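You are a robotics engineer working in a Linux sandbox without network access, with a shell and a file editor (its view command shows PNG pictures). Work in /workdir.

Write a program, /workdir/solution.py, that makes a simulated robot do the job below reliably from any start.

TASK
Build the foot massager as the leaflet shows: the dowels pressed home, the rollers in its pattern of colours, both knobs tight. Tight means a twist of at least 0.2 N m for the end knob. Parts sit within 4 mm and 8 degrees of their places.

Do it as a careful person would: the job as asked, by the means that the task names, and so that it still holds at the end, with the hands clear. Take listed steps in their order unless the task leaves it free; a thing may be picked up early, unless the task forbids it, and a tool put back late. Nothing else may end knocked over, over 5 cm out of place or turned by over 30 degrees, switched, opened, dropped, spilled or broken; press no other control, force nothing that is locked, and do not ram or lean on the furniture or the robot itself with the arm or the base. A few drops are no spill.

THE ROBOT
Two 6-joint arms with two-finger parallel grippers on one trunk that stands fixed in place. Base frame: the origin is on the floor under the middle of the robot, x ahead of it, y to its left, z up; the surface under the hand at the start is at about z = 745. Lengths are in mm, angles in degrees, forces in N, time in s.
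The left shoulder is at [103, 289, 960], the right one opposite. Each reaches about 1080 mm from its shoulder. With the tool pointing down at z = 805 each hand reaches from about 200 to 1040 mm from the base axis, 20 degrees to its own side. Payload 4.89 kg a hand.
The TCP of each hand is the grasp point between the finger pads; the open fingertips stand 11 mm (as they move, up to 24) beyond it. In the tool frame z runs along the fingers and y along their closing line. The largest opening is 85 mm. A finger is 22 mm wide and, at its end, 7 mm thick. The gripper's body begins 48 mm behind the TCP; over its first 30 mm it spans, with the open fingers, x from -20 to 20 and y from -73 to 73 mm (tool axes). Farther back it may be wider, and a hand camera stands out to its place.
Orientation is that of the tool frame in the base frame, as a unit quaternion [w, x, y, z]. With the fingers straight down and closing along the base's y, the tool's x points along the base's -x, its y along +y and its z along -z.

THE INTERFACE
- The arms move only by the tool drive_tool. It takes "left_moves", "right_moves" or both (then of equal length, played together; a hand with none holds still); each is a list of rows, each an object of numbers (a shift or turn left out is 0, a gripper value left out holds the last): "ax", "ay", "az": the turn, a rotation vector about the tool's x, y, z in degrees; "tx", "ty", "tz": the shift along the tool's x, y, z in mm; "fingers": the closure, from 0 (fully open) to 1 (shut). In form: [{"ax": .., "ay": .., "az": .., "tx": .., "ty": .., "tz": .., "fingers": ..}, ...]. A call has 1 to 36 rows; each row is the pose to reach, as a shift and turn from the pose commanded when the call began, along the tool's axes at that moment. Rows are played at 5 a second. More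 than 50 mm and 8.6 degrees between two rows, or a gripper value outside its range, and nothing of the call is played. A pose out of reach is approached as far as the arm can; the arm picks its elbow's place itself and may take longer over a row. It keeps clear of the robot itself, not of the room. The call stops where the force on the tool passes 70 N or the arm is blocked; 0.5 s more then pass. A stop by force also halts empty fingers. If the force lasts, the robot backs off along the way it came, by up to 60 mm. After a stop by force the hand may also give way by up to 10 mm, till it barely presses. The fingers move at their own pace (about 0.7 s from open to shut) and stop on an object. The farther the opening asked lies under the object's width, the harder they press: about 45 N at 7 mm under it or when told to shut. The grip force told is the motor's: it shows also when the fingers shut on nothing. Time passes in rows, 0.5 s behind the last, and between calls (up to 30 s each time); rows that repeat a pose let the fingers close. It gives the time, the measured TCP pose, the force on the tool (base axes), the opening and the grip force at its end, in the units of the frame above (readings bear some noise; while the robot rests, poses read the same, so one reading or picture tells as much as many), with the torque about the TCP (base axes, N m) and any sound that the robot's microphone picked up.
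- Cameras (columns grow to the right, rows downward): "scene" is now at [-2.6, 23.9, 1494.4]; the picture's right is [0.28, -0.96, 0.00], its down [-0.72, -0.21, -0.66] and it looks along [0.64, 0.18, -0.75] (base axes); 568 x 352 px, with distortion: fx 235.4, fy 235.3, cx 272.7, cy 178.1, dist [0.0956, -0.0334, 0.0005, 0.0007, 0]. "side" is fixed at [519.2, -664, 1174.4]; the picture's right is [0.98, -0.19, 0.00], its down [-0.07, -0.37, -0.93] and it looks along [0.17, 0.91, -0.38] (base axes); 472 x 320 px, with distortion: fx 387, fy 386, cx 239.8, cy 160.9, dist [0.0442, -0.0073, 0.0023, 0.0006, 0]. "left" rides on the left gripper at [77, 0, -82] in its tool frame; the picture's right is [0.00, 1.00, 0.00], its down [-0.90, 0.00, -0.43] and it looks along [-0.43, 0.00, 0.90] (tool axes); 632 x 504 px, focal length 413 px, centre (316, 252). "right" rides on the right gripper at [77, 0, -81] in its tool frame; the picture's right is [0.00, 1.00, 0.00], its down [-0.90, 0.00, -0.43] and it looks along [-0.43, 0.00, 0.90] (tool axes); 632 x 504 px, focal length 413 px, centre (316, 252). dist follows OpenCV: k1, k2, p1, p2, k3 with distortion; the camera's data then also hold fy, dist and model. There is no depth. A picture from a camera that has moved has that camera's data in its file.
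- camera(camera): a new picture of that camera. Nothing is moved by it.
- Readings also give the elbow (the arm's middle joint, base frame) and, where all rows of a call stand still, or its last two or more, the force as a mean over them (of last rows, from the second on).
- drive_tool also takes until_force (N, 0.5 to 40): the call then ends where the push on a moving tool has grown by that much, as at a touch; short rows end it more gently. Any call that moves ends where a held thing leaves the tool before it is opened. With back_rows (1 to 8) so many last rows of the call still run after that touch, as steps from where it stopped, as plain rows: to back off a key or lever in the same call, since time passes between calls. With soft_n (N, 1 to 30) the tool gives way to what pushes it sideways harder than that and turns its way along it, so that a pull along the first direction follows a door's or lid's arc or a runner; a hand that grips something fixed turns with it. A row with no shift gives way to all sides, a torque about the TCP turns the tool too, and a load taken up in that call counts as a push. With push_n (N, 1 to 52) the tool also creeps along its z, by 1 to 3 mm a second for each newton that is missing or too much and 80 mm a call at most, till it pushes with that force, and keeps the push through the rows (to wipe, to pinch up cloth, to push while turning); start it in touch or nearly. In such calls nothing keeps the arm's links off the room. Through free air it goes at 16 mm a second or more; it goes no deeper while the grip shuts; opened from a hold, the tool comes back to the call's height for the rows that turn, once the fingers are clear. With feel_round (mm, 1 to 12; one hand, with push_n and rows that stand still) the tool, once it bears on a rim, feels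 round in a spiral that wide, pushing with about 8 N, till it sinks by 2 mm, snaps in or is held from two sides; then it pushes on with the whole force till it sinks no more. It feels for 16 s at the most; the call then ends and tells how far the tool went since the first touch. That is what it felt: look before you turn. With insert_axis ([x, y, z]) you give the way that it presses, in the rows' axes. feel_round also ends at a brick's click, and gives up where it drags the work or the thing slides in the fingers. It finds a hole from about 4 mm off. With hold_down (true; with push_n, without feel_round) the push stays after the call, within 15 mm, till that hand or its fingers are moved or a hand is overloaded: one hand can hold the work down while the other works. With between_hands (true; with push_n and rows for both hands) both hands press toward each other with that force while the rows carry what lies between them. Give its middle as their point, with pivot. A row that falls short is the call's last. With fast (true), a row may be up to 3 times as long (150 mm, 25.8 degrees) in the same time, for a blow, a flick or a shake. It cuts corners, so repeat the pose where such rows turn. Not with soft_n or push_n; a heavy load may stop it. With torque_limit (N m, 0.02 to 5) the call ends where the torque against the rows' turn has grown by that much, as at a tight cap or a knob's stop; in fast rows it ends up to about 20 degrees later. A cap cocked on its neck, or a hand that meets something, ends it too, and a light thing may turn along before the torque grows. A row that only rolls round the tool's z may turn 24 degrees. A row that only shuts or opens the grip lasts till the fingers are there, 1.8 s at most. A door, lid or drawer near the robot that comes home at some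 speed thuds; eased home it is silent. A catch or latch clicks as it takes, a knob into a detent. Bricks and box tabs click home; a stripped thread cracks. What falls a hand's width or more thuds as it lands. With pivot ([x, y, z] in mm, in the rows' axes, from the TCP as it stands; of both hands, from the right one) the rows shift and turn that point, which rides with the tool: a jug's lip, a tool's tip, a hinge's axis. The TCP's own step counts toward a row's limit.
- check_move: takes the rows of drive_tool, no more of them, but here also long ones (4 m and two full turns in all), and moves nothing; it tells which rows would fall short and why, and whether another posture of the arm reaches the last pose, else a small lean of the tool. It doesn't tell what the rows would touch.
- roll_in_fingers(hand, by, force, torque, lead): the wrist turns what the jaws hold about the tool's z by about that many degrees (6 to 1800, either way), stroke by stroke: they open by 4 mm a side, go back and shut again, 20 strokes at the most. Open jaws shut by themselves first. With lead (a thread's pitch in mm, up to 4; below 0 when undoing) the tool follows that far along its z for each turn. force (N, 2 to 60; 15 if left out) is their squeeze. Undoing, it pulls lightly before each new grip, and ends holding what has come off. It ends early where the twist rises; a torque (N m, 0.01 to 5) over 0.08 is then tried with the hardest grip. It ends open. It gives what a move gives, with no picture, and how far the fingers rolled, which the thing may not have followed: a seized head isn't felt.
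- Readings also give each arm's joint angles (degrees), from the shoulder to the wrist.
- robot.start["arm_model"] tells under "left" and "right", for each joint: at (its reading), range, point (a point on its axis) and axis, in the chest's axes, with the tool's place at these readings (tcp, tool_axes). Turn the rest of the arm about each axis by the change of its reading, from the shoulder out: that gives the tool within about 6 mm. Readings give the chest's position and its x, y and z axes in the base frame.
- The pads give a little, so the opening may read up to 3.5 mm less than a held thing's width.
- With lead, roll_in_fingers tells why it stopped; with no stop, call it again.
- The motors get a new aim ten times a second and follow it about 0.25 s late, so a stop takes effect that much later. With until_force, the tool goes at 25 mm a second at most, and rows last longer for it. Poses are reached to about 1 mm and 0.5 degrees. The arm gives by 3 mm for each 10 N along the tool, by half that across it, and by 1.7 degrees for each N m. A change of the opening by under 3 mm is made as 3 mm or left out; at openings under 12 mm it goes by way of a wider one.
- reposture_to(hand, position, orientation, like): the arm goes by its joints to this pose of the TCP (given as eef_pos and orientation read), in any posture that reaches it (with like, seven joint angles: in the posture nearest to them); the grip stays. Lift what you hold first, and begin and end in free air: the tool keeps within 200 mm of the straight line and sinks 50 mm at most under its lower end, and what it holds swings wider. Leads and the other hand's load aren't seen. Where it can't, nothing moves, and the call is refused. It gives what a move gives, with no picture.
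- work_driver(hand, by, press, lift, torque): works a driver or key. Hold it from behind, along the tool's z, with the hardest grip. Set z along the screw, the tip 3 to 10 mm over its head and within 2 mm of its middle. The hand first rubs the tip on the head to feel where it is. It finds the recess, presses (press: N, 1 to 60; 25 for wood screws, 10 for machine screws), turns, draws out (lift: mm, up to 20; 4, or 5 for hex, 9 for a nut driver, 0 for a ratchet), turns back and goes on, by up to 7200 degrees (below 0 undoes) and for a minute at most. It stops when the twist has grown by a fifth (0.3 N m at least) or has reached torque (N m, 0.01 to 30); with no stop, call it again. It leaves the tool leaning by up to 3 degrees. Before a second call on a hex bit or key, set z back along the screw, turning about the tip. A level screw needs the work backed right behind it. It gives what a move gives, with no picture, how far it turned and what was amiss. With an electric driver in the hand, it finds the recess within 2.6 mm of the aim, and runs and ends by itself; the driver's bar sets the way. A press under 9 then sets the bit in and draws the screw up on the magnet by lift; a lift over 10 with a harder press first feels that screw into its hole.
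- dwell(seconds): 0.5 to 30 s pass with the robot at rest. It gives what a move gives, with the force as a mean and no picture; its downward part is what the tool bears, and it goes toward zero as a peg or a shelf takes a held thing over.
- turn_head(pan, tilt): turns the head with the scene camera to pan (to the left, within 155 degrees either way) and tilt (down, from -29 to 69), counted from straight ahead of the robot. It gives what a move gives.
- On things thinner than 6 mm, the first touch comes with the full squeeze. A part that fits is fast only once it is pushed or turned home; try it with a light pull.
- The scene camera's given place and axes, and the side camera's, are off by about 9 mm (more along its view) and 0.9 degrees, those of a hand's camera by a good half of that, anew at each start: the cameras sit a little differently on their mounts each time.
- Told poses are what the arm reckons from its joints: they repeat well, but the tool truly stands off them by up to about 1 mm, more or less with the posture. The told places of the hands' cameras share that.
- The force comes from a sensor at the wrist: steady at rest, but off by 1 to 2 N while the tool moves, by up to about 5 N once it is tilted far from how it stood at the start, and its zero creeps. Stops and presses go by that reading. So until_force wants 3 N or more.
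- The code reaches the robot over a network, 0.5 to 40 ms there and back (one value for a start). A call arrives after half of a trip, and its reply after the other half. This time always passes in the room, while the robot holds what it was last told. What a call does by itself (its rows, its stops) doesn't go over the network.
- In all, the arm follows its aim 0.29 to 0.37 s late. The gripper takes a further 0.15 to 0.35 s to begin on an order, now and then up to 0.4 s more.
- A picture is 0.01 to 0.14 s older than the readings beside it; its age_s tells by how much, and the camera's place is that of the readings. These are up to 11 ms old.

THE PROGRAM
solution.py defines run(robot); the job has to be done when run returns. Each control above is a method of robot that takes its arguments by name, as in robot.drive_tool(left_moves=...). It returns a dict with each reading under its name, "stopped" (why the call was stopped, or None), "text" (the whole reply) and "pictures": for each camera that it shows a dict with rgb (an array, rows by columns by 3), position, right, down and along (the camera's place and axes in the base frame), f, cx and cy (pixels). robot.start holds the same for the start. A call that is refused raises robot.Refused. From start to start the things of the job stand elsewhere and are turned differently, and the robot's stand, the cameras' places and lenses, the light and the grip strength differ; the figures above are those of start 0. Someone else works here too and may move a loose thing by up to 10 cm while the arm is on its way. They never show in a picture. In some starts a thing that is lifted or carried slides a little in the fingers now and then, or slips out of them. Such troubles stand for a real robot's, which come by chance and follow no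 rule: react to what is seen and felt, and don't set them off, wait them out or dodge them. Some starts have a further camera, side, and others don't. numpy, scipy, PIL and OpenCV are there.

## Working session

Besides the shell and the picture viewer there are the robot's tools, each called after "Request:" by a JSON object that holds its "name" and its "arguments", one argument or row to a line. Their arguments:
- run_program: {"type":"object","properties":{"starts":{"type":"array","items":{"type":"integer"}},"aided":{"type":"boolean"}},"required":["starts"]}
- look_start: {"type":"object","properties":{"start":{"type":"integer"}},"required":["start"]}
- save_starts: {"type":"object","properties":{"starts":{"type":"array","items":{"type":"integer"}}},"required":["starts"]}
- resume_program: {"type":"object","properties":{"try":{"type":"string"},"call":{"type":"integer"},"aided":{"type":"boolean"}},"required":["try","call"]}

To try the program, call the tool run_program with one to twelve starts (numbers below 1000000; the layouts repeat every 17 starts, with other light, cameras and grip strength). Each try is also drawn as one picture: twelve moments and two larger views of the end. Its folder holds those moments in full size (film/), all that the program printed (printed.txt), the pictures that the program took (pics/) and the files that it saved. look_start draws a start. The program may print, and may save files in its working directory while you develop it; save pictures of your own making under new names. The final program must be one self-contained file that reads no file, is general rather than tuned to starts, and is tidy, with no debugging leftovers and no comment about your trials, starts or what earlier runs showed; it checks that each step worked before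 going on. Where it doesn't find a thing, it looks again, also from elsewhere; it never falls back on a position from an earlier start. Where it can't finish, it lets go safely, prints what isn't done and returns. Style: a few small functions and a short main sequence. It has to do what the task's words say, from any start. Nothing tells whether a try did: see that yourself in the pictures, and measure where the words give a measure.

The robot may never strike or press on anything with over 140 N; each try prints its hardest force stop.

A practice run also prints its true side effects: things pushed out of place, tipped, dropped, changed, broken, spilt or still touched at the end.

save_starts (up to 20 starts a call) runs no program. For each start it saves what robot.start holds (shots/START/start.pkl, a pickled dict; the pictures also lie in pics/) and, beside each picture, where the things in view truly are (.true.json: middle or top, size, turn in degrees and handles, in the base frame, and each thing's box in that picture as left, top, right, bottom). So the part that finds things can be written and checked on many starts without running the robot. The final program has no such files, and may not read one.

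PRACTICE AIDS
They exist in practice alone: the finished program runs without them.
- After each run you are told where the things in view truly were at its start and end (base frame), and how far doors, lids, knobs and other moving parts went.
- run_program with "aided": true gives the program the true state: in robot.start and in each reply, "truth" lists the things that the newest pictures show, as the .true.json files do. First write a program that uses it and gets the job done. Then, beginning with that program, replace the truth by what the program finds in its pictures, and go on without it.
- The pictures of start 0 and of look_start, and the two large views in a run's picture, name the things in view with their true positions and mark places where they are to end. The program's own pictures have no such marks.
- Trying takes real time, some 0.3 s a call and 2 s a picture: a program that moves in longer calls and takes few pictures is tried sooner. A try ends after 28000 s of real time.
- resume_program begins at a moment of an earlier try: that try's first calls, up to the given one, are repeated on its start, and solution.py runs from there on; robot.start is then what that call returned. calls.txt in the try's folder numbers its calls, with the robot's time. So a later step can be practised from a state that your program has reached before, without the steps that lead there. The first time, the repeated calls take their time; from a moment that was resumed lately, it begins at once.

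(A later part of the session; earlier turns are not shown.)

```bash
cd /workdir; cat src/c_parts.py
```

```text
# ---------------------------------------------------------------- the parts

# A part is held where its axis, at grip_height, crosses the pads so far behind the fingertips.
Kind = namedtuple('Kind', 'length width height grip_height pad outlines in_hand on_frame')


def peg(radius, bottom, top, chamfer, x=0):
    return np.vstack([cylinder(radius, bottom + chamfer, top - chamfer, x), cylinder(radius - chamfer, bottom, top, x)])


def roller(height, radius):
    body = np.vstack([cylinder(18.3, 0, height), cylinder(radius, 3.6, height - 3.6)])
    bore = circle(6.5, height - 1.1), HOLE
    return Kind(39, 39, height, height - 10, 10, [(body, WARM), bore], [(body, ANY), bore], [(circle(18.3, height), ANY)])


def plank(*holes):
    top = slab(226, 54, 20, 16)
    holes = [(circle(radius, 16, x), HOLE) for radius, places in holes for x in places]
    whole = [(np.vstack([top, top - 16 * UP]), WARM)] + holes
    return Kind(226, 54, 16, 13, 10, [(top, BRIGHT)] + holes, whole, whole)


KINDS = {
    'frame': plank((6.2, DOWELS)), 'rail': plank((6.8, DOWELS), (4.8, RODS)),
    'stand': Kind(100, 50, 27, 0, 0, [(slab(100, 50, 5, 27), BRIGHT)], [], []),
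    'dowel': Kind(12, 12, 143, 127, 16, *([(peg(6, bottom, 143, 2), ANY)] for bottom in (22, 0, 8))),
    'knob': Kind(28, 28, 22, 15, 10, *([(cylinder(14, 0, 20), cue)] for cue in (DARK, ANY, ANY))),
    'ribbed': roller(40, 20.2), 'red': roller(30, 19.5), 'brown': roller(30, 19.5),
}
CELL = 2.5


class Part:
    def __init__(self, kind, where):
        self.kind, self.pose = kind, where
        vars(self).update(KINDS[kind]._asdict())

    @property
    def place(self):
        return place_of(self.pose)

    def body(self, margin):
        if self.length == self.width:
            return cylinder(self.width / 2 + margin, -margin, self.height + margin)
        return np.vstack([slab(self.length + 2 * margin, self.width + 2 * margin, 10, z) for z in (0, self.height)])

    def spine(self):
        """Points along the middle of the underside."""
        half = (self.length - self.width) / 2
        return np.outer(np.linspace(-half, half, 1 + int(half / 10)), (1, 0, 0))

    def posts(self):
        """The part as upright cylinders: x, y, radius, top."""
        radius = self.width / 2 + 3 * (self.length > self.width)
        return [[x, y, radius, z + self.height] for x, y, z in carry(self.pose, self.spine())]

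    def colour(self, pictures):
        """The colour of the part's top. A sheen pales it, so the warmest view decides on red."""
        ring = carry(self.pose, circle(min(12, .3 * self.width), self.height))
        tones = np.median([[picture.at(layer, ring) for layer in (picture.warm, picture.cold, picture.light)]
                           for picture in pictures], axis=(2, 3))
        warm, cold, light = np.median(tones, 0)
        if tones[:, 0].max() > .7:
            return 'red' if cold > -.2 else 'other'
        if light > .68 and warm > .2 and cold < -.05:
            return 'wood'
        return 'other' if cold > .3 or light > .9 else 'brown' if warm > .29 else 'black'

    def confirmed(self, pictures, reaches=(8, 4, 2)):
        """Sets the pose right by the part's edges in pictures, if enough of them are there."""
        spread = (5, 5, 0, 0, 0, 3 * (self.length > self.width))
        found, self.share = locate([(picture, self.outlines) for picture in pictures], self.pose, spread, reaches)
        if self.share > .52:
            self.pose = found
        return self.share > .52


def grid(table, depths, alongs, z=0):
    return carry(table, np.stack(np.meshgrid(depths, alongs, [z], indexing='ij'), -1)[:, :, 0])


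def find_table(pictures, yaws):
    """The pose of the table's front left corner: x runs to the back, y to the left, where the wall is."""
    depths, alongs = np.arange(100, 1400, 5.), np.arange(-1200, 1200, 5.)
    layers = [(picture, picture.table * picture.shown, np.minimum(picture.light, 1) ** 2) for picture in pictures]

    def front(yaw):
        points = grid(pose(UP * TABLE, UP * yaw), depths, alongs)
        green = np.max([picture.at(table * light, points) for picture, table, light in layers], 0).sum(1)
        rise = green[3:] - green[:-3]
        return rise.max(), yaw, depths[rise.argmax()] + 7.5

    _, yaw, depth = max(map(front, yaws))
    level = pose(UP * TABLE, UP * yaw)
    points = grid(level, depth + np.arange(15, 400, 5.), alongs)
    green = np.max([picture.at(table, points) for picture, table, _ in layers], 0).mean(0)
    drop = green[:-3] - green[3:] + np.convolve(green, np.r_[-np.ones(20), np.ones(20)] / 20, 'same')[2:-1]
    return level @ pose((depth, alongs[drop.argmax()] + 7.5, 0))


def kit_middle(picture, table):
    """How far along the table the wooden things lie."""
    alongs = np.arange(-1800, 0, 5.)
    points = grid(table, np.arange(20, 420, 5.), alongs, 16)
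    wood = (picture.at(picture.warm, points) > .3) & (picture.at(picture.cold, points) < -.1)
    return np.median(alongs[np.nonzero(wood)[1]])


def outside(points, length, width):
    """How far points lie outside a disc or a rounded oblong."""
    radius = width / 2 if length == width else 14
    beyond = abs(points[..., :2]) - [length / 2 - radius, width / 2 - radius]
    return np.linalg.norm(np.maximum(beyond, 0), axis=-1) - radius


def footprint(length, width, yaw):
    """A map template that rewards something solid of that size with bare table around it."""
    steps = np.arange(-(size := int(length / 2 / CELL) + 6), size + 1) * CELL
    gap = outside(grid(pose(turn=-UP * yaw), steps, steps), length, width)
    inside, around = (gap < -2) & (gap > -12), (gap > 3) & (gap < 10)
    return (inside / inside.sum() - around / around.sum()).astype('f4')


class Survey:
    """A top view of the table, made from several pictures."""

    def __init__(self, pictures, table, middle):
        self.pictures, self.yaw = pictures, yaw_of(table)
        self.points = grid(table, np.arange(0, 560, CELL), np.arange(middle - 620, min(middle + 620, 0), CELL))
        self.seen = np.any([picture.at(picture.shown, self.points) > .99 for picture in pictures], 0)

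    def solid(self, height):
        """The cells where no picture shows bare table, neither at its level nor through that height."""
        bare = [picture.at(picture.table * picture.shown, self.points + UP * z) > .5
                for picture in self.pictures for z in (0, height)]
        return self.seen & ~np.any(bare, 0)

    def beside(self, part):
        """How far each cell lies outside a part."""
        return outside(carry(inverse(part.pose), self.points), part.length, part.width)

    def candidates(self, kind, known, least=.55):
        """Parts of a kind where its footprint fits the map, clear of known parts, the best fit first."""
        length, width, height = KINDS[kind][:3]
        solid, yaws = self.solid(height - 3).astype('f4'), range(0, 180, 3) if length > width else [0]
        scores = np.array([cv2.filter2D(solid, -1, footprint(length, width, yaw), borderType=cv2.BORDER_CONSTANT)
                           for yaw in yaws])
        for part in known:
            scores[:, self.beside(part) < width / 2 - 4] = 0
        while scores.max() > least:
            turn, row, column = np.unravel_index(scores.argmax(), scores.shape)
            part = Part(kind, pose(self.points[row, column], UP * (self.yaw + yaws[turn])))
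            scores[:, self.beside(part) < width / 2 - 4] = 0
            if self.showing(part):
                yield part

    def showing(self, part):
        top = carry(part.pose, circle(10, part.height))
        return [picture for picture in self.pictures if picture.at(picture.shown, top).mean() > .7]

    def planks(self):
        """The frame, then the rail if that lies on the table: it is the one with open outer holes."""
        def outer_holes(part):
            views = [(picture, KINDS['rail'].outlines[3:]) for picture in self.showing(part)]
            return locate(views, part.pose, (.5, .5, 0, 0, 0, 0), [2])[1]

        planks = list(islice(self.candidates('frame', [], .68), 2))
        for part in planks:
            part.confirmed(self.showing(part))
        planks.sort(key=outer_holes)
        return planks[:1] + [Part('rail', part.pose) for part in planks[1:]]

    def loose_parts(self, planks):
        parts = []
        for stand in self.candidates('stand', planks):
            if stand.colour(self.showing(stand)) == 'wood' and stand.confirmed(self.showing(stand)):
                dowels = [Part('dowel', stand.pose @ pose((x, 0, 4))) for x in (-27, 27)]
                parts = [stand] + [dowel for dowel in dowels if dowel.confirmed(self.showing(stand))]
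                break
        for shape, kinds in (('red', {'red': 'red', 'brown': 'brown', 'wood': 'ribbed'}), ('knob', {'black': 'knob'})):
            for found in self.candidates(shape, planks + parts):
                kind = kinds.get(found.colour(self.showing(found)))
                if kind and (part := Part(kind, found.pose)).confirmed(self.showing(part)):
                    parts.append(part)
        return parts

    def strangers(self, parts):
        """Whatever else stands on the table, as upright cylinders. Broad things are leaflets, which lean back."""
        solid = self.solid(13) & np.all([self.beside(part) > 16 for part in parts], 0)
        solid = cv2.morphologyEx(solid.astype('u1'), cv2.MORPH_OPEN, np.ones((5, 5)))
        broad = cv2.morphologyEx(solid | ~self.seen, cv2.MORPH_OPEN, np.ones((30, 30)))
        slope = np.minimum(15 + 1.8 * CELL * cv2.distanceTransform(broad, cv2.DIST_L2, 3), 280)
        tops = TABLE + np.where(broad, slope, np.where(self.solid(45), 125, 40))
        posts = np.dstack([self.points[..., :2], np.full(tops.shape, 5.), tops])
        return posts[::4, ::4][solid[::4, ::4] > 0]


def calibrate(pictures, planks):
    """How the hand camera truly sits on its mount, from the planks' edges and those of its own open fingers."""
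    steady = np.percentile([picture.data['rgb'] for picture in pictures], 70, axis=0)
    knuckles = [carry(pictures[0].tool, box((-15, 15), (side * inner, side * 80), (front, -60)))
                for side in (1, -1) for inner, front in ((38, -22), (54, 2))]
    fingers = Picture(dict(pictures[0].data, rgb=steady)).without(knuckles)
    tip = [(sign * (8 + 2.8 * math.cos(a)), 8 + 2.8 * math.sin(a)) for a in np.linspace(0, 1.57, 5) for sign in (1, -1)]
    pads = [(np.array([[x, side * y, z] for x, z in tip + [(10.8, -26), (-10.8, -26)] for y in (42.75, 49.3)]), DARK)
            for side in (1, -1)]
    sights = [(picture, n) for picture in pictures for n, plank in enumerate(planks)
              if picture.at(picture.shown, carry(plank.pose, plank.outlines[0][0])).mean() > .45]
    told = np.reshape([inverse(picture.told) @ planks[n].pose for picture, n in sights], (-1, 4, 4))
    hand = np.mean([inverse(picture.told) @ picture.tool for picture in pictures], 0)
    rough = fit([(fingers, pads)], lambda x: [pose(-x) @ hand], (8, 8, 12), (45, 30, 15, 6))[0]

    def placing(x):
        shifts = np.array([pose((dx, dy, x[6]), UP * yaw) for dx, dy, yaw in x[7:].reshape(-1, 3)])
        return inverse(pose(rough + x[:3], x[3:6])) @ np.concatenate([[hand], told @ shifts[[n for _, n in sights]]])

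    views = [(fingers, pads)] + [(picture, planks[n].outlines) for picture, n in sights]
    x, counts = fit(views, placing, [3, 3, 3, .8, .8, .8, 1] + [10, 10, 2] * len(planks), (16, 12, 6, 3, 2))
    agreed, tried = np.sum([count.sum(0) for count in counts], 0)
    if len(sights) < 2 or agreed < .6 * tried:
        raise Setback('a hand camera could not be calibrated')
    return pose(rough + x[:3], x[3:6])
```

```bash
cd /workdir; ls runs; ls runs/016_start1; grep -n "STEP rail" runs/016_start*/log.txt; for s in 1 12 9; do echo == $s; sed -n '/STEP rail/,$p' runs/016_start$s/log.txt | cut -c1-200; done
```

```text
002_start0
003_start0
003_start1
004_start0
004_start10
004_start11
004_start12
004_start2
004_start3
004_start4
004_start5
004_start6
004_start7
004_start8
004_start9
005_start0
006_start0
007_start0
008_start0
009_start0
010_start1
010_start12
010_start16
010_start9
011_start0
012_start0
013_start0
014_start0
015_start0
016_start1
016_start12
016_start16
016_start9
calls.pkl
calls.txt
film
film.png
log.txt
pics
printed.txt
solution.py
runs/016_start1/log.txt:185:STEP rail [  0.   0. 138.] call 338 t 529.9
runs/016_start12/log.txt:195:STEP rail [  0.   0. 138.] call 373 t 630.2
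runs/016_start9/log.txt:185:STEP rail [  0.   0. 138.] call 335 t 567.6
== 1
STEP rail [  0.   0. 138.] call 338 t 529.9
 cost [8. 2.]
 pick rail [ 910.07 -344.02  745.  ] right [40. -0.]
  seen 0.98 [-0.13 -0.99  0.  ] brown
  gap 54.0 [-0.2  0.  -0.4  0.   0.1  0.1]
  grip rail 0.62 [ 0.3 -0.5 -2.   0.  -0.2  0.1]
  frame 0.68 [-0.8  0.9  0.5 -0.3] truth [-2.6 -0.5  0.1]
 put [45. -0.] at [ 670.37 -333.46  883.49]
  try (0, 0, 0) [-0.8  -0.56 29.63] True [ 0.3 -0.4 24.3  0.   0.2 -0.3] z 162.3 [1.  0.8 0.4]
  try [2. 0. 0.] [ 1.89 -0.42 29.73] False [ 1.7 -0.6 -1.1 -0.1 -0.1  0.1] z 136.9 [ 1.1 -1.2  2.6]
  frame 0.97 [ 1.4 -1.4 -0.7 -0. ] truth [-0.7 -0.4  0.1]
  on 0.98 [ 0.  0. -0.  0.  0.  0.]
STEP knob [ 81.   0. 154.] call 364 t 567.5
 cost [ 0. 12.]
 pick knob [ 670.18 -124.04  745.  ] right [15. -0.]
  seen 0.7 [-1.66 -0.25  0.  ] black
  gap 28.9 [-0.  -0.2  0.4 -0.1  0.   0.1]
  grip knob 1.0 [-0.5 -0.5  0.3 -0.  -0.4  0. ]
  frame 0.73 [ 0.2  1.4 -1.2 -0.2] truth [-1.5  0.8 -0.1]
 put [ 0. -0.] at [ 728.81 -274.99  897.78]
  try (0, 0, 0) [ 0.14 -0.37 13.68] True [ 0.  -0.2  9.  -0.3 -0.3  0.2] z 163.0 [0.8 0.1 0.3]
  turn 159 [ 729.8 -274.2  933.7] 160 [2.  1.7 4. ] [0.08 0.2  0.05] 28.9 False
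  frame 0.87 [ 0.8 -2.3 -1.2  0.3] truth [ 0.7 -0.3  0.3]
  on 0.81 [0.9 0.4 9.2 0.  0.  0. ]
  turn -161 [ 730.4 -275.   931.7] -160 [ 0.3  0.3 -0.5] [-0.07  0.04  0.05] 39.6 False
  turn 320 [ 731.4 -275.   931. ] 160 [1.4 3.  7.8] [-0.05  0.04  0.04] 28.5 False
  turn -320 [ 730.5 -275.6  926.8] -161 [ 0.3  0.  -0.4] [-0.03  0.04  0.02] 40.3 False
  turn 320 [ 731.  -275.5  929.8] 160 [0.8 1.4 9.6] [0.15 0.17 0.07] 28.9 False
  turn -320 [ 730.6 -276.2  925.3] -160 [ 0.2  0.  -0.7] [-0.03  0.06  0.02] 39.6 False
  turn 320 [ 730.9 -276.1  928.7] 160 [-1.6 -0.2 10.2] [-0.08  0.1   0.07] 28.9 False
  turn -320 [ 730.9 -275.7  923.8] -160 [ 0.3  0.2 -0.4] [-0.05  0.06  0.04] 40.3 False
  turn 320 [ 731.  -275.7  927.2] 160 [1.  1.3 9.9] [-0.1   0.15  0.06] 28.9 False
  turn -320 [ 730.6 -275.7  922. ] -160 [ 0.1  0.3 -0.2] [-0.06  0.02  0.03] 40.3 False
  turn 320 [ 730.9 -276.   925.8] 160 [-1.9 -1.7 10.3] [0.03 0.15 0.1 ] 28.9 False
  turn -320 [ 730.8 -276.2  920.6] -160 [ 0.5  0.  -0.5] [-0.02  0.06  0.04] 39.6 False
  turn 320 [ 730.4 -276.   924.8] 160 [-3.9 -2.6  9.9] [0.02 0.16 0.06] 28.9 False
  turn -320 [ 730.2 -275.9  920.6] -160 [ 0.2  0.2 -0.5] [-0.03  0.05  0.04] 40.3 False
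   ! 421 707 drive_tool None stopped in row 12 (right hand): the torque grew by the amount asked; the commanded pose is now the measured one
  turn 320 [ 731.2 -275.2  925.3] -72 [ 0.8  0.9 -0.4] [ 0.06 -0.04 -0.24] 28.5 True
  turn 73 [ 731.2 -275.4  925.3] 0 [ 0.5  0.5 -0.7] [-0.09  0.1   0.07] 40.3 False
   ! 427 715 drive_tool None stopped in row 3 (right hand): the torque grew by the amount asked; the commanded pose is now the measured one
  turn 40 [ 730.6 -275.9  925.5] 1 [-0.7  0.9  0.8] [-0.03  0.02 -0.25] 28.9 True
STEP knob [-81.   0. 154.] call 429 t 717.9
 cost [ 4. 12.]
 pick knob [ 816.69 -468.47  745.  ] right [-105.   -0.]
  seen 0.98 [0.38 0.48 0.  ] black
  gap 28.9 [-0.   0.6 -0.6  0.3  0.2  0.2]
  grip knob 0.99 [-0.9 -0.5  0.4 -0.  -0.6 -0. ]
  frame 0.88 [ 0.1  0.3 -1.3 -0.8] truth [ 0.5 -0.1  0.5]
 put [-15.  -0.] at [ 615.77 -389.83  897.67]
  try (0, 0, 0) [ 0.2   0.08 14.03] True [ 0.4 -0.3  9.5  0.2 -0.1  0.1] z 163.5 [ 1.   0.6 -0.4]
  turn 155 [ 617.3 -389.7  935.2] 160 [-0.7 -0.3  4.8] [-0.04  0.02  0.07] 28.9 False
  frame 0.81 [ 1.3 -4.3 -1.5 -1.3] truth [1.5 0.8 0.2]
  on 0.86 [0.7 0.5 9.7 0.  0.  0. ]
  turn -166 [ 618.5 -391.   931.3] -160 [ 0.1  0.4 -0.2] [-0.09  0.03  0.05] 39.6 False
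  turn 320 [ 619.3 -390.   930.1] 160 [0.1 2.6 7.8] [-0.26 -0.04  0.07] 28.5 False
  turn -320 [ 619.2 -390.6  926.1] -160 [ 0.1  0.5 -0.3] [-0.08  0.01  0.04] 40.3 False
  turn 320 [ 618.  -390.5  928.7] 160 [-1.2  0.3  9.2] [0.03 0.05 0.08] 28.9 False
  turn -320 [ 617.7 -390.6  924.3] -160 [ 0.3  0.3 -0.8] [-0.05  0.05  0.02] 39.6 False
  turn 320 [ 618.9 -390.6  927.4] 160 [-0.1  2.  11. ] [-0.04  0.15  0.08] 28.9 False
  turn -320 [ 618.3 -390.9  922.3] -160 [ 0.2  0.3 -0.8] [-0.06  0.03  0.06] 40.3 False
  turn 320 [ 618.9 -390.7  926.2] 160 [-1.9 -0.1  8.4] [0.   0.08 0.07] 28.9 False
  turn -320 [ 618.2 -390.6  921.8] -160 [ 0.2  0.2 -0.6] [-0.02  0.03  0.04] 40.3 False
  turn 320 [ 618.4 -390.7  924.9] 160 [-1.7  0.   8. ] [0.02 0.17 0.08] 28.9 False
  turn -320 [ 618.5 -390.   920.8] -160 [ 0.5  0.2 -0.5] [-0.03  0.05  0.05] 40.0 False
  turn 320 [ 619.1 -391.   923.8] 160 [ 0.4  2.3 10.3] [-0.02  0.18  0.08] 28.5 False
  turn -320 [ 618.  -391.   920.7] -160 [-0.5  0.3  6.8] [ 0.    0.12 -0.05] 40.7 False
   ! 485 858 drive_tool None stopped in row 12 (right hand): the torque grew by the amount asked; the commanded pose is now the measured one
  turn 320 [ 618.8 -390.6  923.3] -74 [ 0.2  0.2 -0.4] [ 0.05  0.03 -0.18] 28.5 True
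  turn 74 [ 618.9 -390.6  923.4] 0 [ 0.3  0.3 -0.8] [-0.02  0.04  0.03] 40.3 False
   ! 491 866 drive_tool None stopped in row 3 (right hand): the torque grew by the amount asked; the commanded pose is now the measured one
  turn 40 [ 618.8 -390.9  925.5] 2 [ 0.5 -0.4 -0.2] [ 0.18 -0.15 -0.01] 28.9 True
== 12
STEP rail [  0.   0. 138.] call 373 t 630.2
 cost [20. 14.]
 pick rail [913.46 192.14 745.  ] left [-270.   14.]
  seen 1.0 [0.25 0.58 0.  ] wood
  gap 54.0 [ 0.8  0.4 -0.8  0.  -0.4 -0.4]
  grip rail 0.5 [ 2.4  0.2  0.7  0.  -1.1  0.3]
  frame 0.72 [-1.9  1.7 -0.6  1.8] truth [-2.4 -3.2  1.7]
 put [-80.  14.] at [712.62 125.85 882.39]
  try (0, 0, 0) [-0.17  0.4  29.95] True [-0.1  0.6 26.9  0.3 -0.2  0.3] z 164.9 [1.2 0.2 0.3]
  try [2. 0. 0.] [ 1.67 -0.18 29.95] True [ 2.1 -0.1 27.3 -0.1  0.  -0.3] z 165.3 [1.4 0.4 0.5]
  try [-2.  0.  0.] [-1.94 -0.01 30.04] True [-1.7  0.1 26.6 -0.1  0.2  0.1] z 164.6 [0.8 0.7 1.1]
  try [1.   1.73 0.  ] [ 0.95  2.47 30.15] True [ 1.4  2.  27.1  0.5 -0.1  0.2] z 165.1 [1.3 0.4 0.6]
  try [-1.   -1.73  0.  ] [-1.21 -2.25 29.84] True [-1.3 -2.5 27.  -0.1 -0.2 -0.2] z 165.0 [0.9 0.  1.5]
  try [-1.    1.73  0.  ] [-1.5   1.81 29.85] True [-1.8  1.9 26.8 -0.1  0.1 -0.5] z 164.8 [0.8 0.9 1.3]
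  try [ 1.   -1.73  0.  ] [ 1.35 -2.19 30.25] True [ 1.1 -1.8 26.8  0.  -0.1  0.2] z 164.8 [0.8 0.6 0.5]
SETBACK 424 a rail part would not go on
  grip rail 0.74 [-1.2 -0.7  0.1 -0.  -0.5 -0. ]
  grip rail 0.66 [ 0.6 -0.2 -0.2 -0.  -0.3  0. ]
  grip rail 0.69 [ 0.9 -0.  -0.6  0.   0.5 -0. ]
  grip rail 0.66 [-0.1 -0.1  0.1  0.  -0.2 -0. ]
  grip rail 0.68 [ 0.4 -0.2 -0.3 -0.  -0.2 -0.1]
  grip rail 0.84 [-1.2  1.3  1.1 -0.1 -0.1  0.1]
SETBACK 451 the frame and the rail were not both found
  grip rail 0.8 [-2.8 -0.3 -5.5 -0.1  1.5  0.1]
  grip rail 0.86 [ 0.2  0.1 -0.2 -0.  -0.3  0.1]
  grip rail 0.79 [ 0.3  0.4  0.1  0.  -0.1 -0.1]
  grip rail 0.72 [-0.8 -0.4 -2.2  0.   0.1  0. ]
  grip rail 0.88 [-0.6  0.6 -1.4 -0.   0.  -0. ]
  grip rail 0.88 [-0.4 -0.3 -0.6 -0.1  0.1 -0. ]
SETBACK 477 the frame and the rail were not both found
== 9
STEP rail [  0.   0. 138.] call 335 t 567.6
 cost [3. 3.]
 pick rail [773.12 206.15 745.  ] left [74. -0.]
  seen 1.0 [0.06 0.11 0.  ] wood
  gap 54.0 [ 0.7  0.1 -0.4  0.2  0.   0.1]
  grip rail 0.82 [ 3.2 -1.2 -0.3  0.2 -0.3  0.1]
  frame 0.61 [0.  2.2 0.5 3. ] truth [-2.9 -1.4  2.3]
 put [-93.  -0.] at [616.1  178.65 883.47]
  try (0, 0, 0) [ 0.07 -0.42 29.51] True [-0.2 -0.4 24.2  0.2 -0.3 -0.2] z 162.2 [-0.4  0.8 -1.9]
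  try [2. 0. 0.] [ 1.61 -0.02 30.57] True [ 1.9  0.4 25.3  0.3 -0.5 -0.4] z 163.3 [-0.4 -0.1  0. ]
  try [-2.  0.  0.] [-2.11 -0.16 30.06] True [-1.8  0.5 25.5  0.5 -0.4 -0.2] z 163.5 [-0.3  0.5  0. ]
  try [1.   1.73 0.  ] [ 0.32  2.07 29.67] True [ 0.9  2.8 25.4  0.6 -0.5 -0.5] z 163.4 [-0.2  0.2 -0.7]
  try [-1.   -1.73  0.  ] [-1.19 -1.61 30.09] True [-0.3 -1.6 16.7  0.7  0.4 -0.1] z 154.7 [-0.4 -2.3 -2.3]
  try [-1.    1.73  0.  ] [-0.84  1.63 29.99] True [-0.9  1.5 16.8  0.3  0.4 -0. ] z 154.8 [-0.4 -1.2 -0.1]
  try [ 1.   -1.73  0.  ] [ 1.13 -2.16 29.09] True [ 1.  -1.6 17.   0.3  0.4 -0. ] z 155.0 [ 1.2  0.6 -0.4]
SETBACK 383 a rail part would not go on
  grip rail 1.0 [-1.   2.2 -0.1 -0.1  5.5 -0.2]
  grip rail 0.98 [ 0.4 -0.9  0.2 -0.   0.   0.1]
  grip rail 0.98 [ 0.2  0.3  0.2 -0.1  0.1  0. ]
  grip rail 0.93 [ 0.3 -0.5  0.2 -0.1 -0.  -0. ]
  grip rail 0.94 [-0.1  0.2  0.1  0.   0.   0.1]
  grip rail 0.98 [ 0.1  0.1  0.1 -0.1  0.  -0.2]
SETBACK 409 the frame and the rail were not both found
  grip rail 0.99 [-0.2  0.4 -0.1  0.   0.1  0.1]
  grip rail 0.9 [ 0.6 -1.8  0.1  0.1  0.1  0.1]
  grip rail 0.97 [ 0.1  0.5 -0.   0.1  0.1 -0.1]
  grip rail 0.91 [ 0.4 -0.4  0.2  0.1  0.  -0. ]
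  grip rail 0.94 [-0.  -0.3  0.2  0.1  0.1  0.1]
  grip rail 0.99 [-0.8  1.9  0.2 -0.2 -0.1 -0.1]
SETBACK 435 the frame and the rail were not both found
```

```bash
cd /workdir; cat rp.py grab.py dev.py common.py; cat runs/016_start16/log.txt | cut -c1-160 | head -150
```

```text
# replay helper: python3 -i / import; runs the current src against a recorded run, keeping pictures
from dev import *
def calls(run,a=0,b=None):
    r=Replay(run)
    for n,(name,kw,o) in list(enumerate(r.calls,1))[a-1 if a else 0:b]:
        side='left' if 'left_moves' in kw else 'right' if 'right_moves' in kw else None
        if not side: print(n,name,kw); continue
        rows=kw[side+'_moves']; opt={k:v for k,v in kw.items() if 'moves' not in k}
        print(n,o['t'],side[0],len(rows),{k:round(v,1) for k,v in rows[-1].items() if abs(v)>.05},opt,o[side+'_eef_pos'],o[side+'_force'],o[side+'_moment'],o[side+'_finger_gap'],(o['stopped'] or '')[:70],o.get('heard') or '')
if __name__=='__main__': calls(sys.argv[1],*map(int,sys.argv[2:]))
# replays a run with the solution.py it was made with; returns every look with its state
from common import *
import dev,sys,os
def grab(run):
    f=f'/workdir/runs/{run}/looks.pkl'
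    if os.path.exists(f): return pickle.load(open(f,'rb'))
    src=open(f'/workdir/runs/{run}/solution.py').read().split('# ---- dev logging')[0]
    g={'say':lambda *a:None,'show':dev.show,'true_frame':lambda T:None}; exec(src,g)
    r=dev.Replay(run); out=[]; B=[]
    oi=g['Bench'].__init__
    def init(s,*a): B.append(s); oi(s,*a)
    g['Bench'].__init__=init
    ol=g['Arm'].look
    def look(s,*a):
        grip=None if s.grip is None else s.grip.copy(); p=ol(s,*a); b=B[0]
        out.append(dict(n=r.n,side=s.side,mount=s.mount,tool=s.tool,gap=s.gap,held=s.held and s.held.kind,grip=grip,fn=sys._getframe(1).f_code.co_name,
            frame=b.frame and b.frame.pose,fitted=[(q.kind,q.pose) for q in b.fitted],parts=[(q.kind,q.pose) for q in b.parts],truth=r.truth,
            part=(lambda q:q and (q.kind,q.pose))(sys._getframe(1).f_locals.get('part'))))
        return p
    g['Arm'].look=look
    r.t=0
    class R(dev.Replay):
        pass
    try: g['run'](r)
    except BaseException as e: print('replay end',repr(e),r.n,len(r.calls))
    pickle.dump(out,open(f,'wb')); return out
_R={}
def pic(run,L,fingers=False):
    if run not in _R: _R[run]=dev.Replay(run)
    return dev.Picture(_R[run].reply(L['n']-1)['pictures'][L['side']],L['mount'],L['tool'])
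from common import *
import sys,time
for f in sorted(glob.glob('/workdir/src/*.py')): exec(compile(open(f).read(),f,'exec'))
np.set_printoptions(suppress=True,precision=2,linewidth=220)
def overlay(pic,items,k=2,g=1.4):
    im=zoom(pic.data['rgb'],k,g); im[cv2.resize(pic.shown,None,fx=k,fy=k,interpolation=0)==0]//=2
    for T,outl in items:
        for b,c in outl:
            e=trace(pic,inverse(pic.pose)@T,b,c,2)
            h=cv2.convexHull(((pic.project(carry(T,b))+.5)*k*16).astype('i4')); cv2.polylines(im,[h],True,(255,255,0),1,cv2.LINE_AA,4)
            for u in e.pixels: cv2.circle(im,tuple(((u+.5)*k).astype(int)),1,(255,0,255),-1)
    return im
def say(*a): print(*a)
def show(T): return np.r_[T[:3, 3], Rotation.from_matrix(T[:3, :3]).as_rotvec(degrees=True)].round(1)
def true_frame(T): return None
class Replay:
    class Refused(Exception): pass
    class End(BaseException): pass
    def __init__(s,run):
        s.start,s.calls=pickle.load(open(f'/workdir/runs/{run}/calls.pkl','rb')); s.n=0; s.truth=None
    def reply(s,n):
        o=dict(s.calls[n][2])
        if o.get('pictures'): o['pictures']={k:dict(p,rgb=cv2.imdecode(p['rgb'],1)) for k,p in o['pictures'].items()}
        return o
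    def __getattr__(s,name):
        def call(**kw):
            if s.n>=len(s.calls) or s.calls[s.n][0]!=name: raise s.End(f'diverged at {s.n}')
            s.n+=1; o=s.reply(s.n-1); s.truth=o.get('truth') or s.truth; s.t=o.get('t',0); return o
        return call
import pickle,cv2,numpy as np,json,glob
def start(i): return pickle.load(open(f'/workdir/shots/{i}/start.pkl','rb'))
def truth(i):
    th={}
    for f in glob.glob(f'/workdir/shots/{i}/pics/*.true.json'):
        for t in json.load(open(f))['things']: th[(t['name'],tuple(t['centre']))]=t
    return list(th.values())
def sheet(ims,cols):
    h=max(m.shape[0] for m in ims); w=max(m.shape[1] for m in ims)
    rows=-(-len(ims)//cols)
    o=np.zeros((rows*h,cols*w,3),np.uint8)
    for i,m in enumerate(ims):
        if m.ndim==2: m=np.dstack([m]*3)
        o[i//cols*h:i//cols*h+m.shape[0],i%cols*w:i%cols*w+m.shape[1]]=m
    return o
def save(n,m): cv2.imwrite('/workdir/v/'+n+'.png',np.ascontiguousarray(m[...,::-1]) if m.ndim==3 else m)
def zoom(m,k,g=1.0): return cv2.resize(np.clip(m*float(g),0,255).astype(np.uint8),None,fx=k,fy=k,interpolation=cv2.INTER_CUBIC)
def data(i):
    f=sorted(glob.glob(f'/workdir/runs/00[34]_start{i}/shots.pkl'))
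    return pickle.load(open(f[-1],'rb')) if f else None
HAVE=[0,1,2,3,4,5,6,7,8,10,11,12]
STEP dowel [27.  0.  7.] call 0 t 0
  frame 0.97 [-0.   0.1  0.1  0. ] truth [-1.3 -0.4  0.3]
  survey {'rail': 1, 'stand': 1, 'dowel': 2, 'ribbed': 6, 'red': 4, 'brown': 4, 'knob': 2}
 cost [1. 0.]
 pick dowel [628.17 -65.39 749.  ] right [37. -0.]
  seen 0.88 [1.63 0.74 0.  ] brown
  gap 12.0 [ 1.1 -0.1 -0.3 -0.1 -0.2 -0. ]
  grip dowel 0.95 [1.4 0.5 1.2 0.  1.2 0. ]
  frame 0.94 [ 0.6 -0.7  0.4 -0. ] truth [-0.6  0.1  0.3]
 put [41. -0.] at [511.15 135.05 752.35]
  try (0, 0, 0) [ 0.24 -0.3  12.68] True [ 0.1 -0.4  3.1 -0.4  0.1 -0.3] z 10.1 [ 0.   0.4 12.9]
  frame 0.92 [-0.3 -0.2  0.3  0. ] truth [-0.4 -0.2  0.3]
  on 0.84 [-0.3  0.3 -0.4 -0.3 -0.1 -0. ]
  touch [ 0.05 -0.07  5.6 ] [0.  0.3 0.9]
   ! 53 78 drive_tool snap 
  press [2.65 1.33 0.5 ] [-0.8 -0.9 49.4] snap
STEP dowel [-27.   0.   7.] call 55 t 80.3
 cost [0. 0.]
 pick dowel [ 634.87 -118.89  749.  ] right [22. -0.]
  seen 0.91 [1.84 0.44 0.  ] wood
  gap 12.0 [ 1.2 -0.1  0.6  0.  -0.4  0.2]
  grip dowel 1.0 [ 1.5  0.5  1.2 -0.2  1.2  0. ]
  frame 0.91 [-0.1  0.  -0.2 -0. ] truth [-0.4 -0.3  0.3]
 put [41. -0.] at [507.85  80.75 751.8 ]
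  try (0, 0, 0) [-1.14 -0.33 13.42] True [ 2.3 -0.4  3.1 -0.3 -0.2  0.1] z 10.1 [ 0.9  0.8 -0.3]
  frame 0.84 [0.  0.2 0.3 0. ] truth [-0.6 -0.2  0.3]
  on 0.9 [-0.5  0.3 -0.1  0.4  0.6  0. ]
  touch [0.16 0.39 4.89] [0.2 0.9 1.6]
   ! 81 122 drive_tool snap 
  press [1.96 1.79 0.39] [-1.  -0.6 50.8] snap
STEP brown [27.  0. 16.] call 83 t 124.3
 cost [ 0. 23.]
 pick brown [405.53  35.22 745.  ] right [45. -0.]
  seen 0.8 [0.77 1.18 0.  ] brown
  gap 37.5 [ 0.7 -0.2  0.1 -0.1 -0.3 -0. ]
  grip brown 0.65 [ 0.4  0.2  0.5 -0.1  1.  -0. ]
  frame 0.82 [ 0.2 -0.5 -0.1  0. ] truth [-0.1 -0.1  0.3]
 put [41. -0.] at [511.67 134.84 830.87]
  try (0, 0, 0) [-0.08 -0.33 67.38] False [-0.1 -0.2 -2.4 -0.1 -0.1 -0.1] z 83.6 [-0.2  0.7 -0.2]
  frame 0.86 [ 0.1  0.3 -0.1  0. ] truth [-0.4  0.   0.3]
  on 0.8 [ 0.5 -0.4  0.2  0.   0.  -0. ]
STEP red [-27.   0.  16.] call 100 t 152.4
 cost [ 0. 24.]
 pick red [391.46 220.03 745.  ] right [45. -0.]
SETBACK 104 the right arm did not get where it should: None
  frame 0.89 [ 0.  -0.2 -0.4  0. ] truth [-0.9 -0.5  0.4]
  survey {'rail': 1, 'stand': 1, 'ribbed': 6, 'red': 4, 'brown': 3, 'knob': 2}
  frame 0.88 [ 0.5 -0.5  0.3 -0.1] truth [-0.3 -0.   0.2]
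  on 0.09 [ 0.  -0.5  0.2  0.   0.   0. ]
 cost [ 0. 24.]
 pick red [391.67 220.42 745.  ] right [45. -0.]
  seen 0.84 [1.1  1.29 0.  ] red
  gap 0.0 [-0.1  0.3 -0.5  0.2 -0.2 -0. ]
SETBACK 138 the fingers missed a red part
  frame 0.84 [ 0.8  0.1  0.1 -0. ] truth [-1.1 -0.7  0.3]
  survey {'rail': 1, 'stand': 1, 'ribbed': 6, 'red': 4, 'brown': 3, 'knob': 2}
  frame 0.85 [ 1.  -0.7 -0.1 -0. ] truth [-0.3  0.2  0.3]
  on 0.05 [ 0.3 -0.3  0.   0.   0.   0. ]
 cost [ 0. 24.]
 pick red [392.37 153.71 745.  ] right [45. -0.]
  seen 0.86 [0.76 2.02 0.  ] red
  gap 38.8 [ 0.1  0.1 -0.  -0.  -0.1 -0. ]
  grip red 0.8 [ 1.1  0.3 -0.1 -0.   1.2 -0. ]
  frame 0.9 [-0.4  0.   0.1  0.1] truth [-0.4 -0.1  0.3]
 put [41. -0.] at [507.88  80.92 831.15]
  try (0, 0, 0) [-0.22  0.14 67.79] False [ 0.1  0.4 -3.2  0.1  0.2 -0. ] z 82.8 [-0.9  1.1 -0.7]
  frame 0.91 [ 0.1 -0.3  0.3  0. ] truth [-0.1 -0.   0.4]
  on 0.82 [ 0.7 -0.5  0.3  0.   0.  -0. ]
STEP red [27.  0. 46.] call 185 t 274.8
 cost [ 0. 13.]
 pick red [ 685.43 -192.44  745.  ] right [15. -0.]
  seen 0.87 [1.47 0.34 0.  ] red
  gap 38.5 [-0.2 -0.   0.1 -0.1  0.4 -0.1]
  grip red 0.82 [ 0.7  0.5 -0.1 -0.1  0.9 -0. ]
  frame 0.92 [ 0.  -0.2 -0.2  0.1] truth [ 0.1 -0.   0.4]
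 put [41. -0.] at [511.77 134.92 830.83]
  try (0, 0, 0) [ 0.14  0.4  68.11] False [-0.3  0.5 -3.   0.1  0.4 -0. ] z 83.0 [-0.7  0.  -0.2]
  frame 0.83 [ 0.   0.5  0.3 -0.1] truth [-0.4  0.1  0.3]
  on 0.85 [ 0.  -1.1  0.2  0.   0.  -0. ]
STEP brown [-27.   0.  46.] call 205 t 309.1
 cost [ 0. 14.]
 pick brown [402.41 307.57 745.  ] right [60. -0.]
SETBACK 209 the right arm did not get where it should: None
  frame 0.87 [ 0.3 -0.4 -0.8 -0. ] truth [-0.5 -0.6  0.5]
  survey {'rail': 1, 'stand': 1, 'brown': 3, 'ribbed': 6, 'red': 2, 'knob': 2}
  frame 0.77 [ 0.3 -0.4  0.5 -0.1] truth [-0.1 -0.4  0.4]
  on 0.26 [ 0.4  0.4 -0.1  0.   0.   0. ]
 cost [ 0. 14.]
 pick brown [402.43 308.32 745.  ] right [60. -0.]
SETBACK 242 the right arm did not get where it should: None
  frame 0.76 [ 0.9 -0.1 -0.1  0. ] truth [-0.9 -0.4  0.3]
  survey {'rail': 1, 'stand': 1, 'ribbed': 6, 'brown': 3, 'red': 2, 'knob': 2}
  frame 0.8 [ 1.  -0.7  0.  -0.1] truth [-0.1  0.6  0.2]
  on 0.18 [ 0.4  0.4 -0.2  0.   0.   0. ]
 cost [ 0. 14.]
 pick brown [402.53 308.1  745.  ] right [60. -0.]
SETBACK 275 the right arm did not get where it should: None
```

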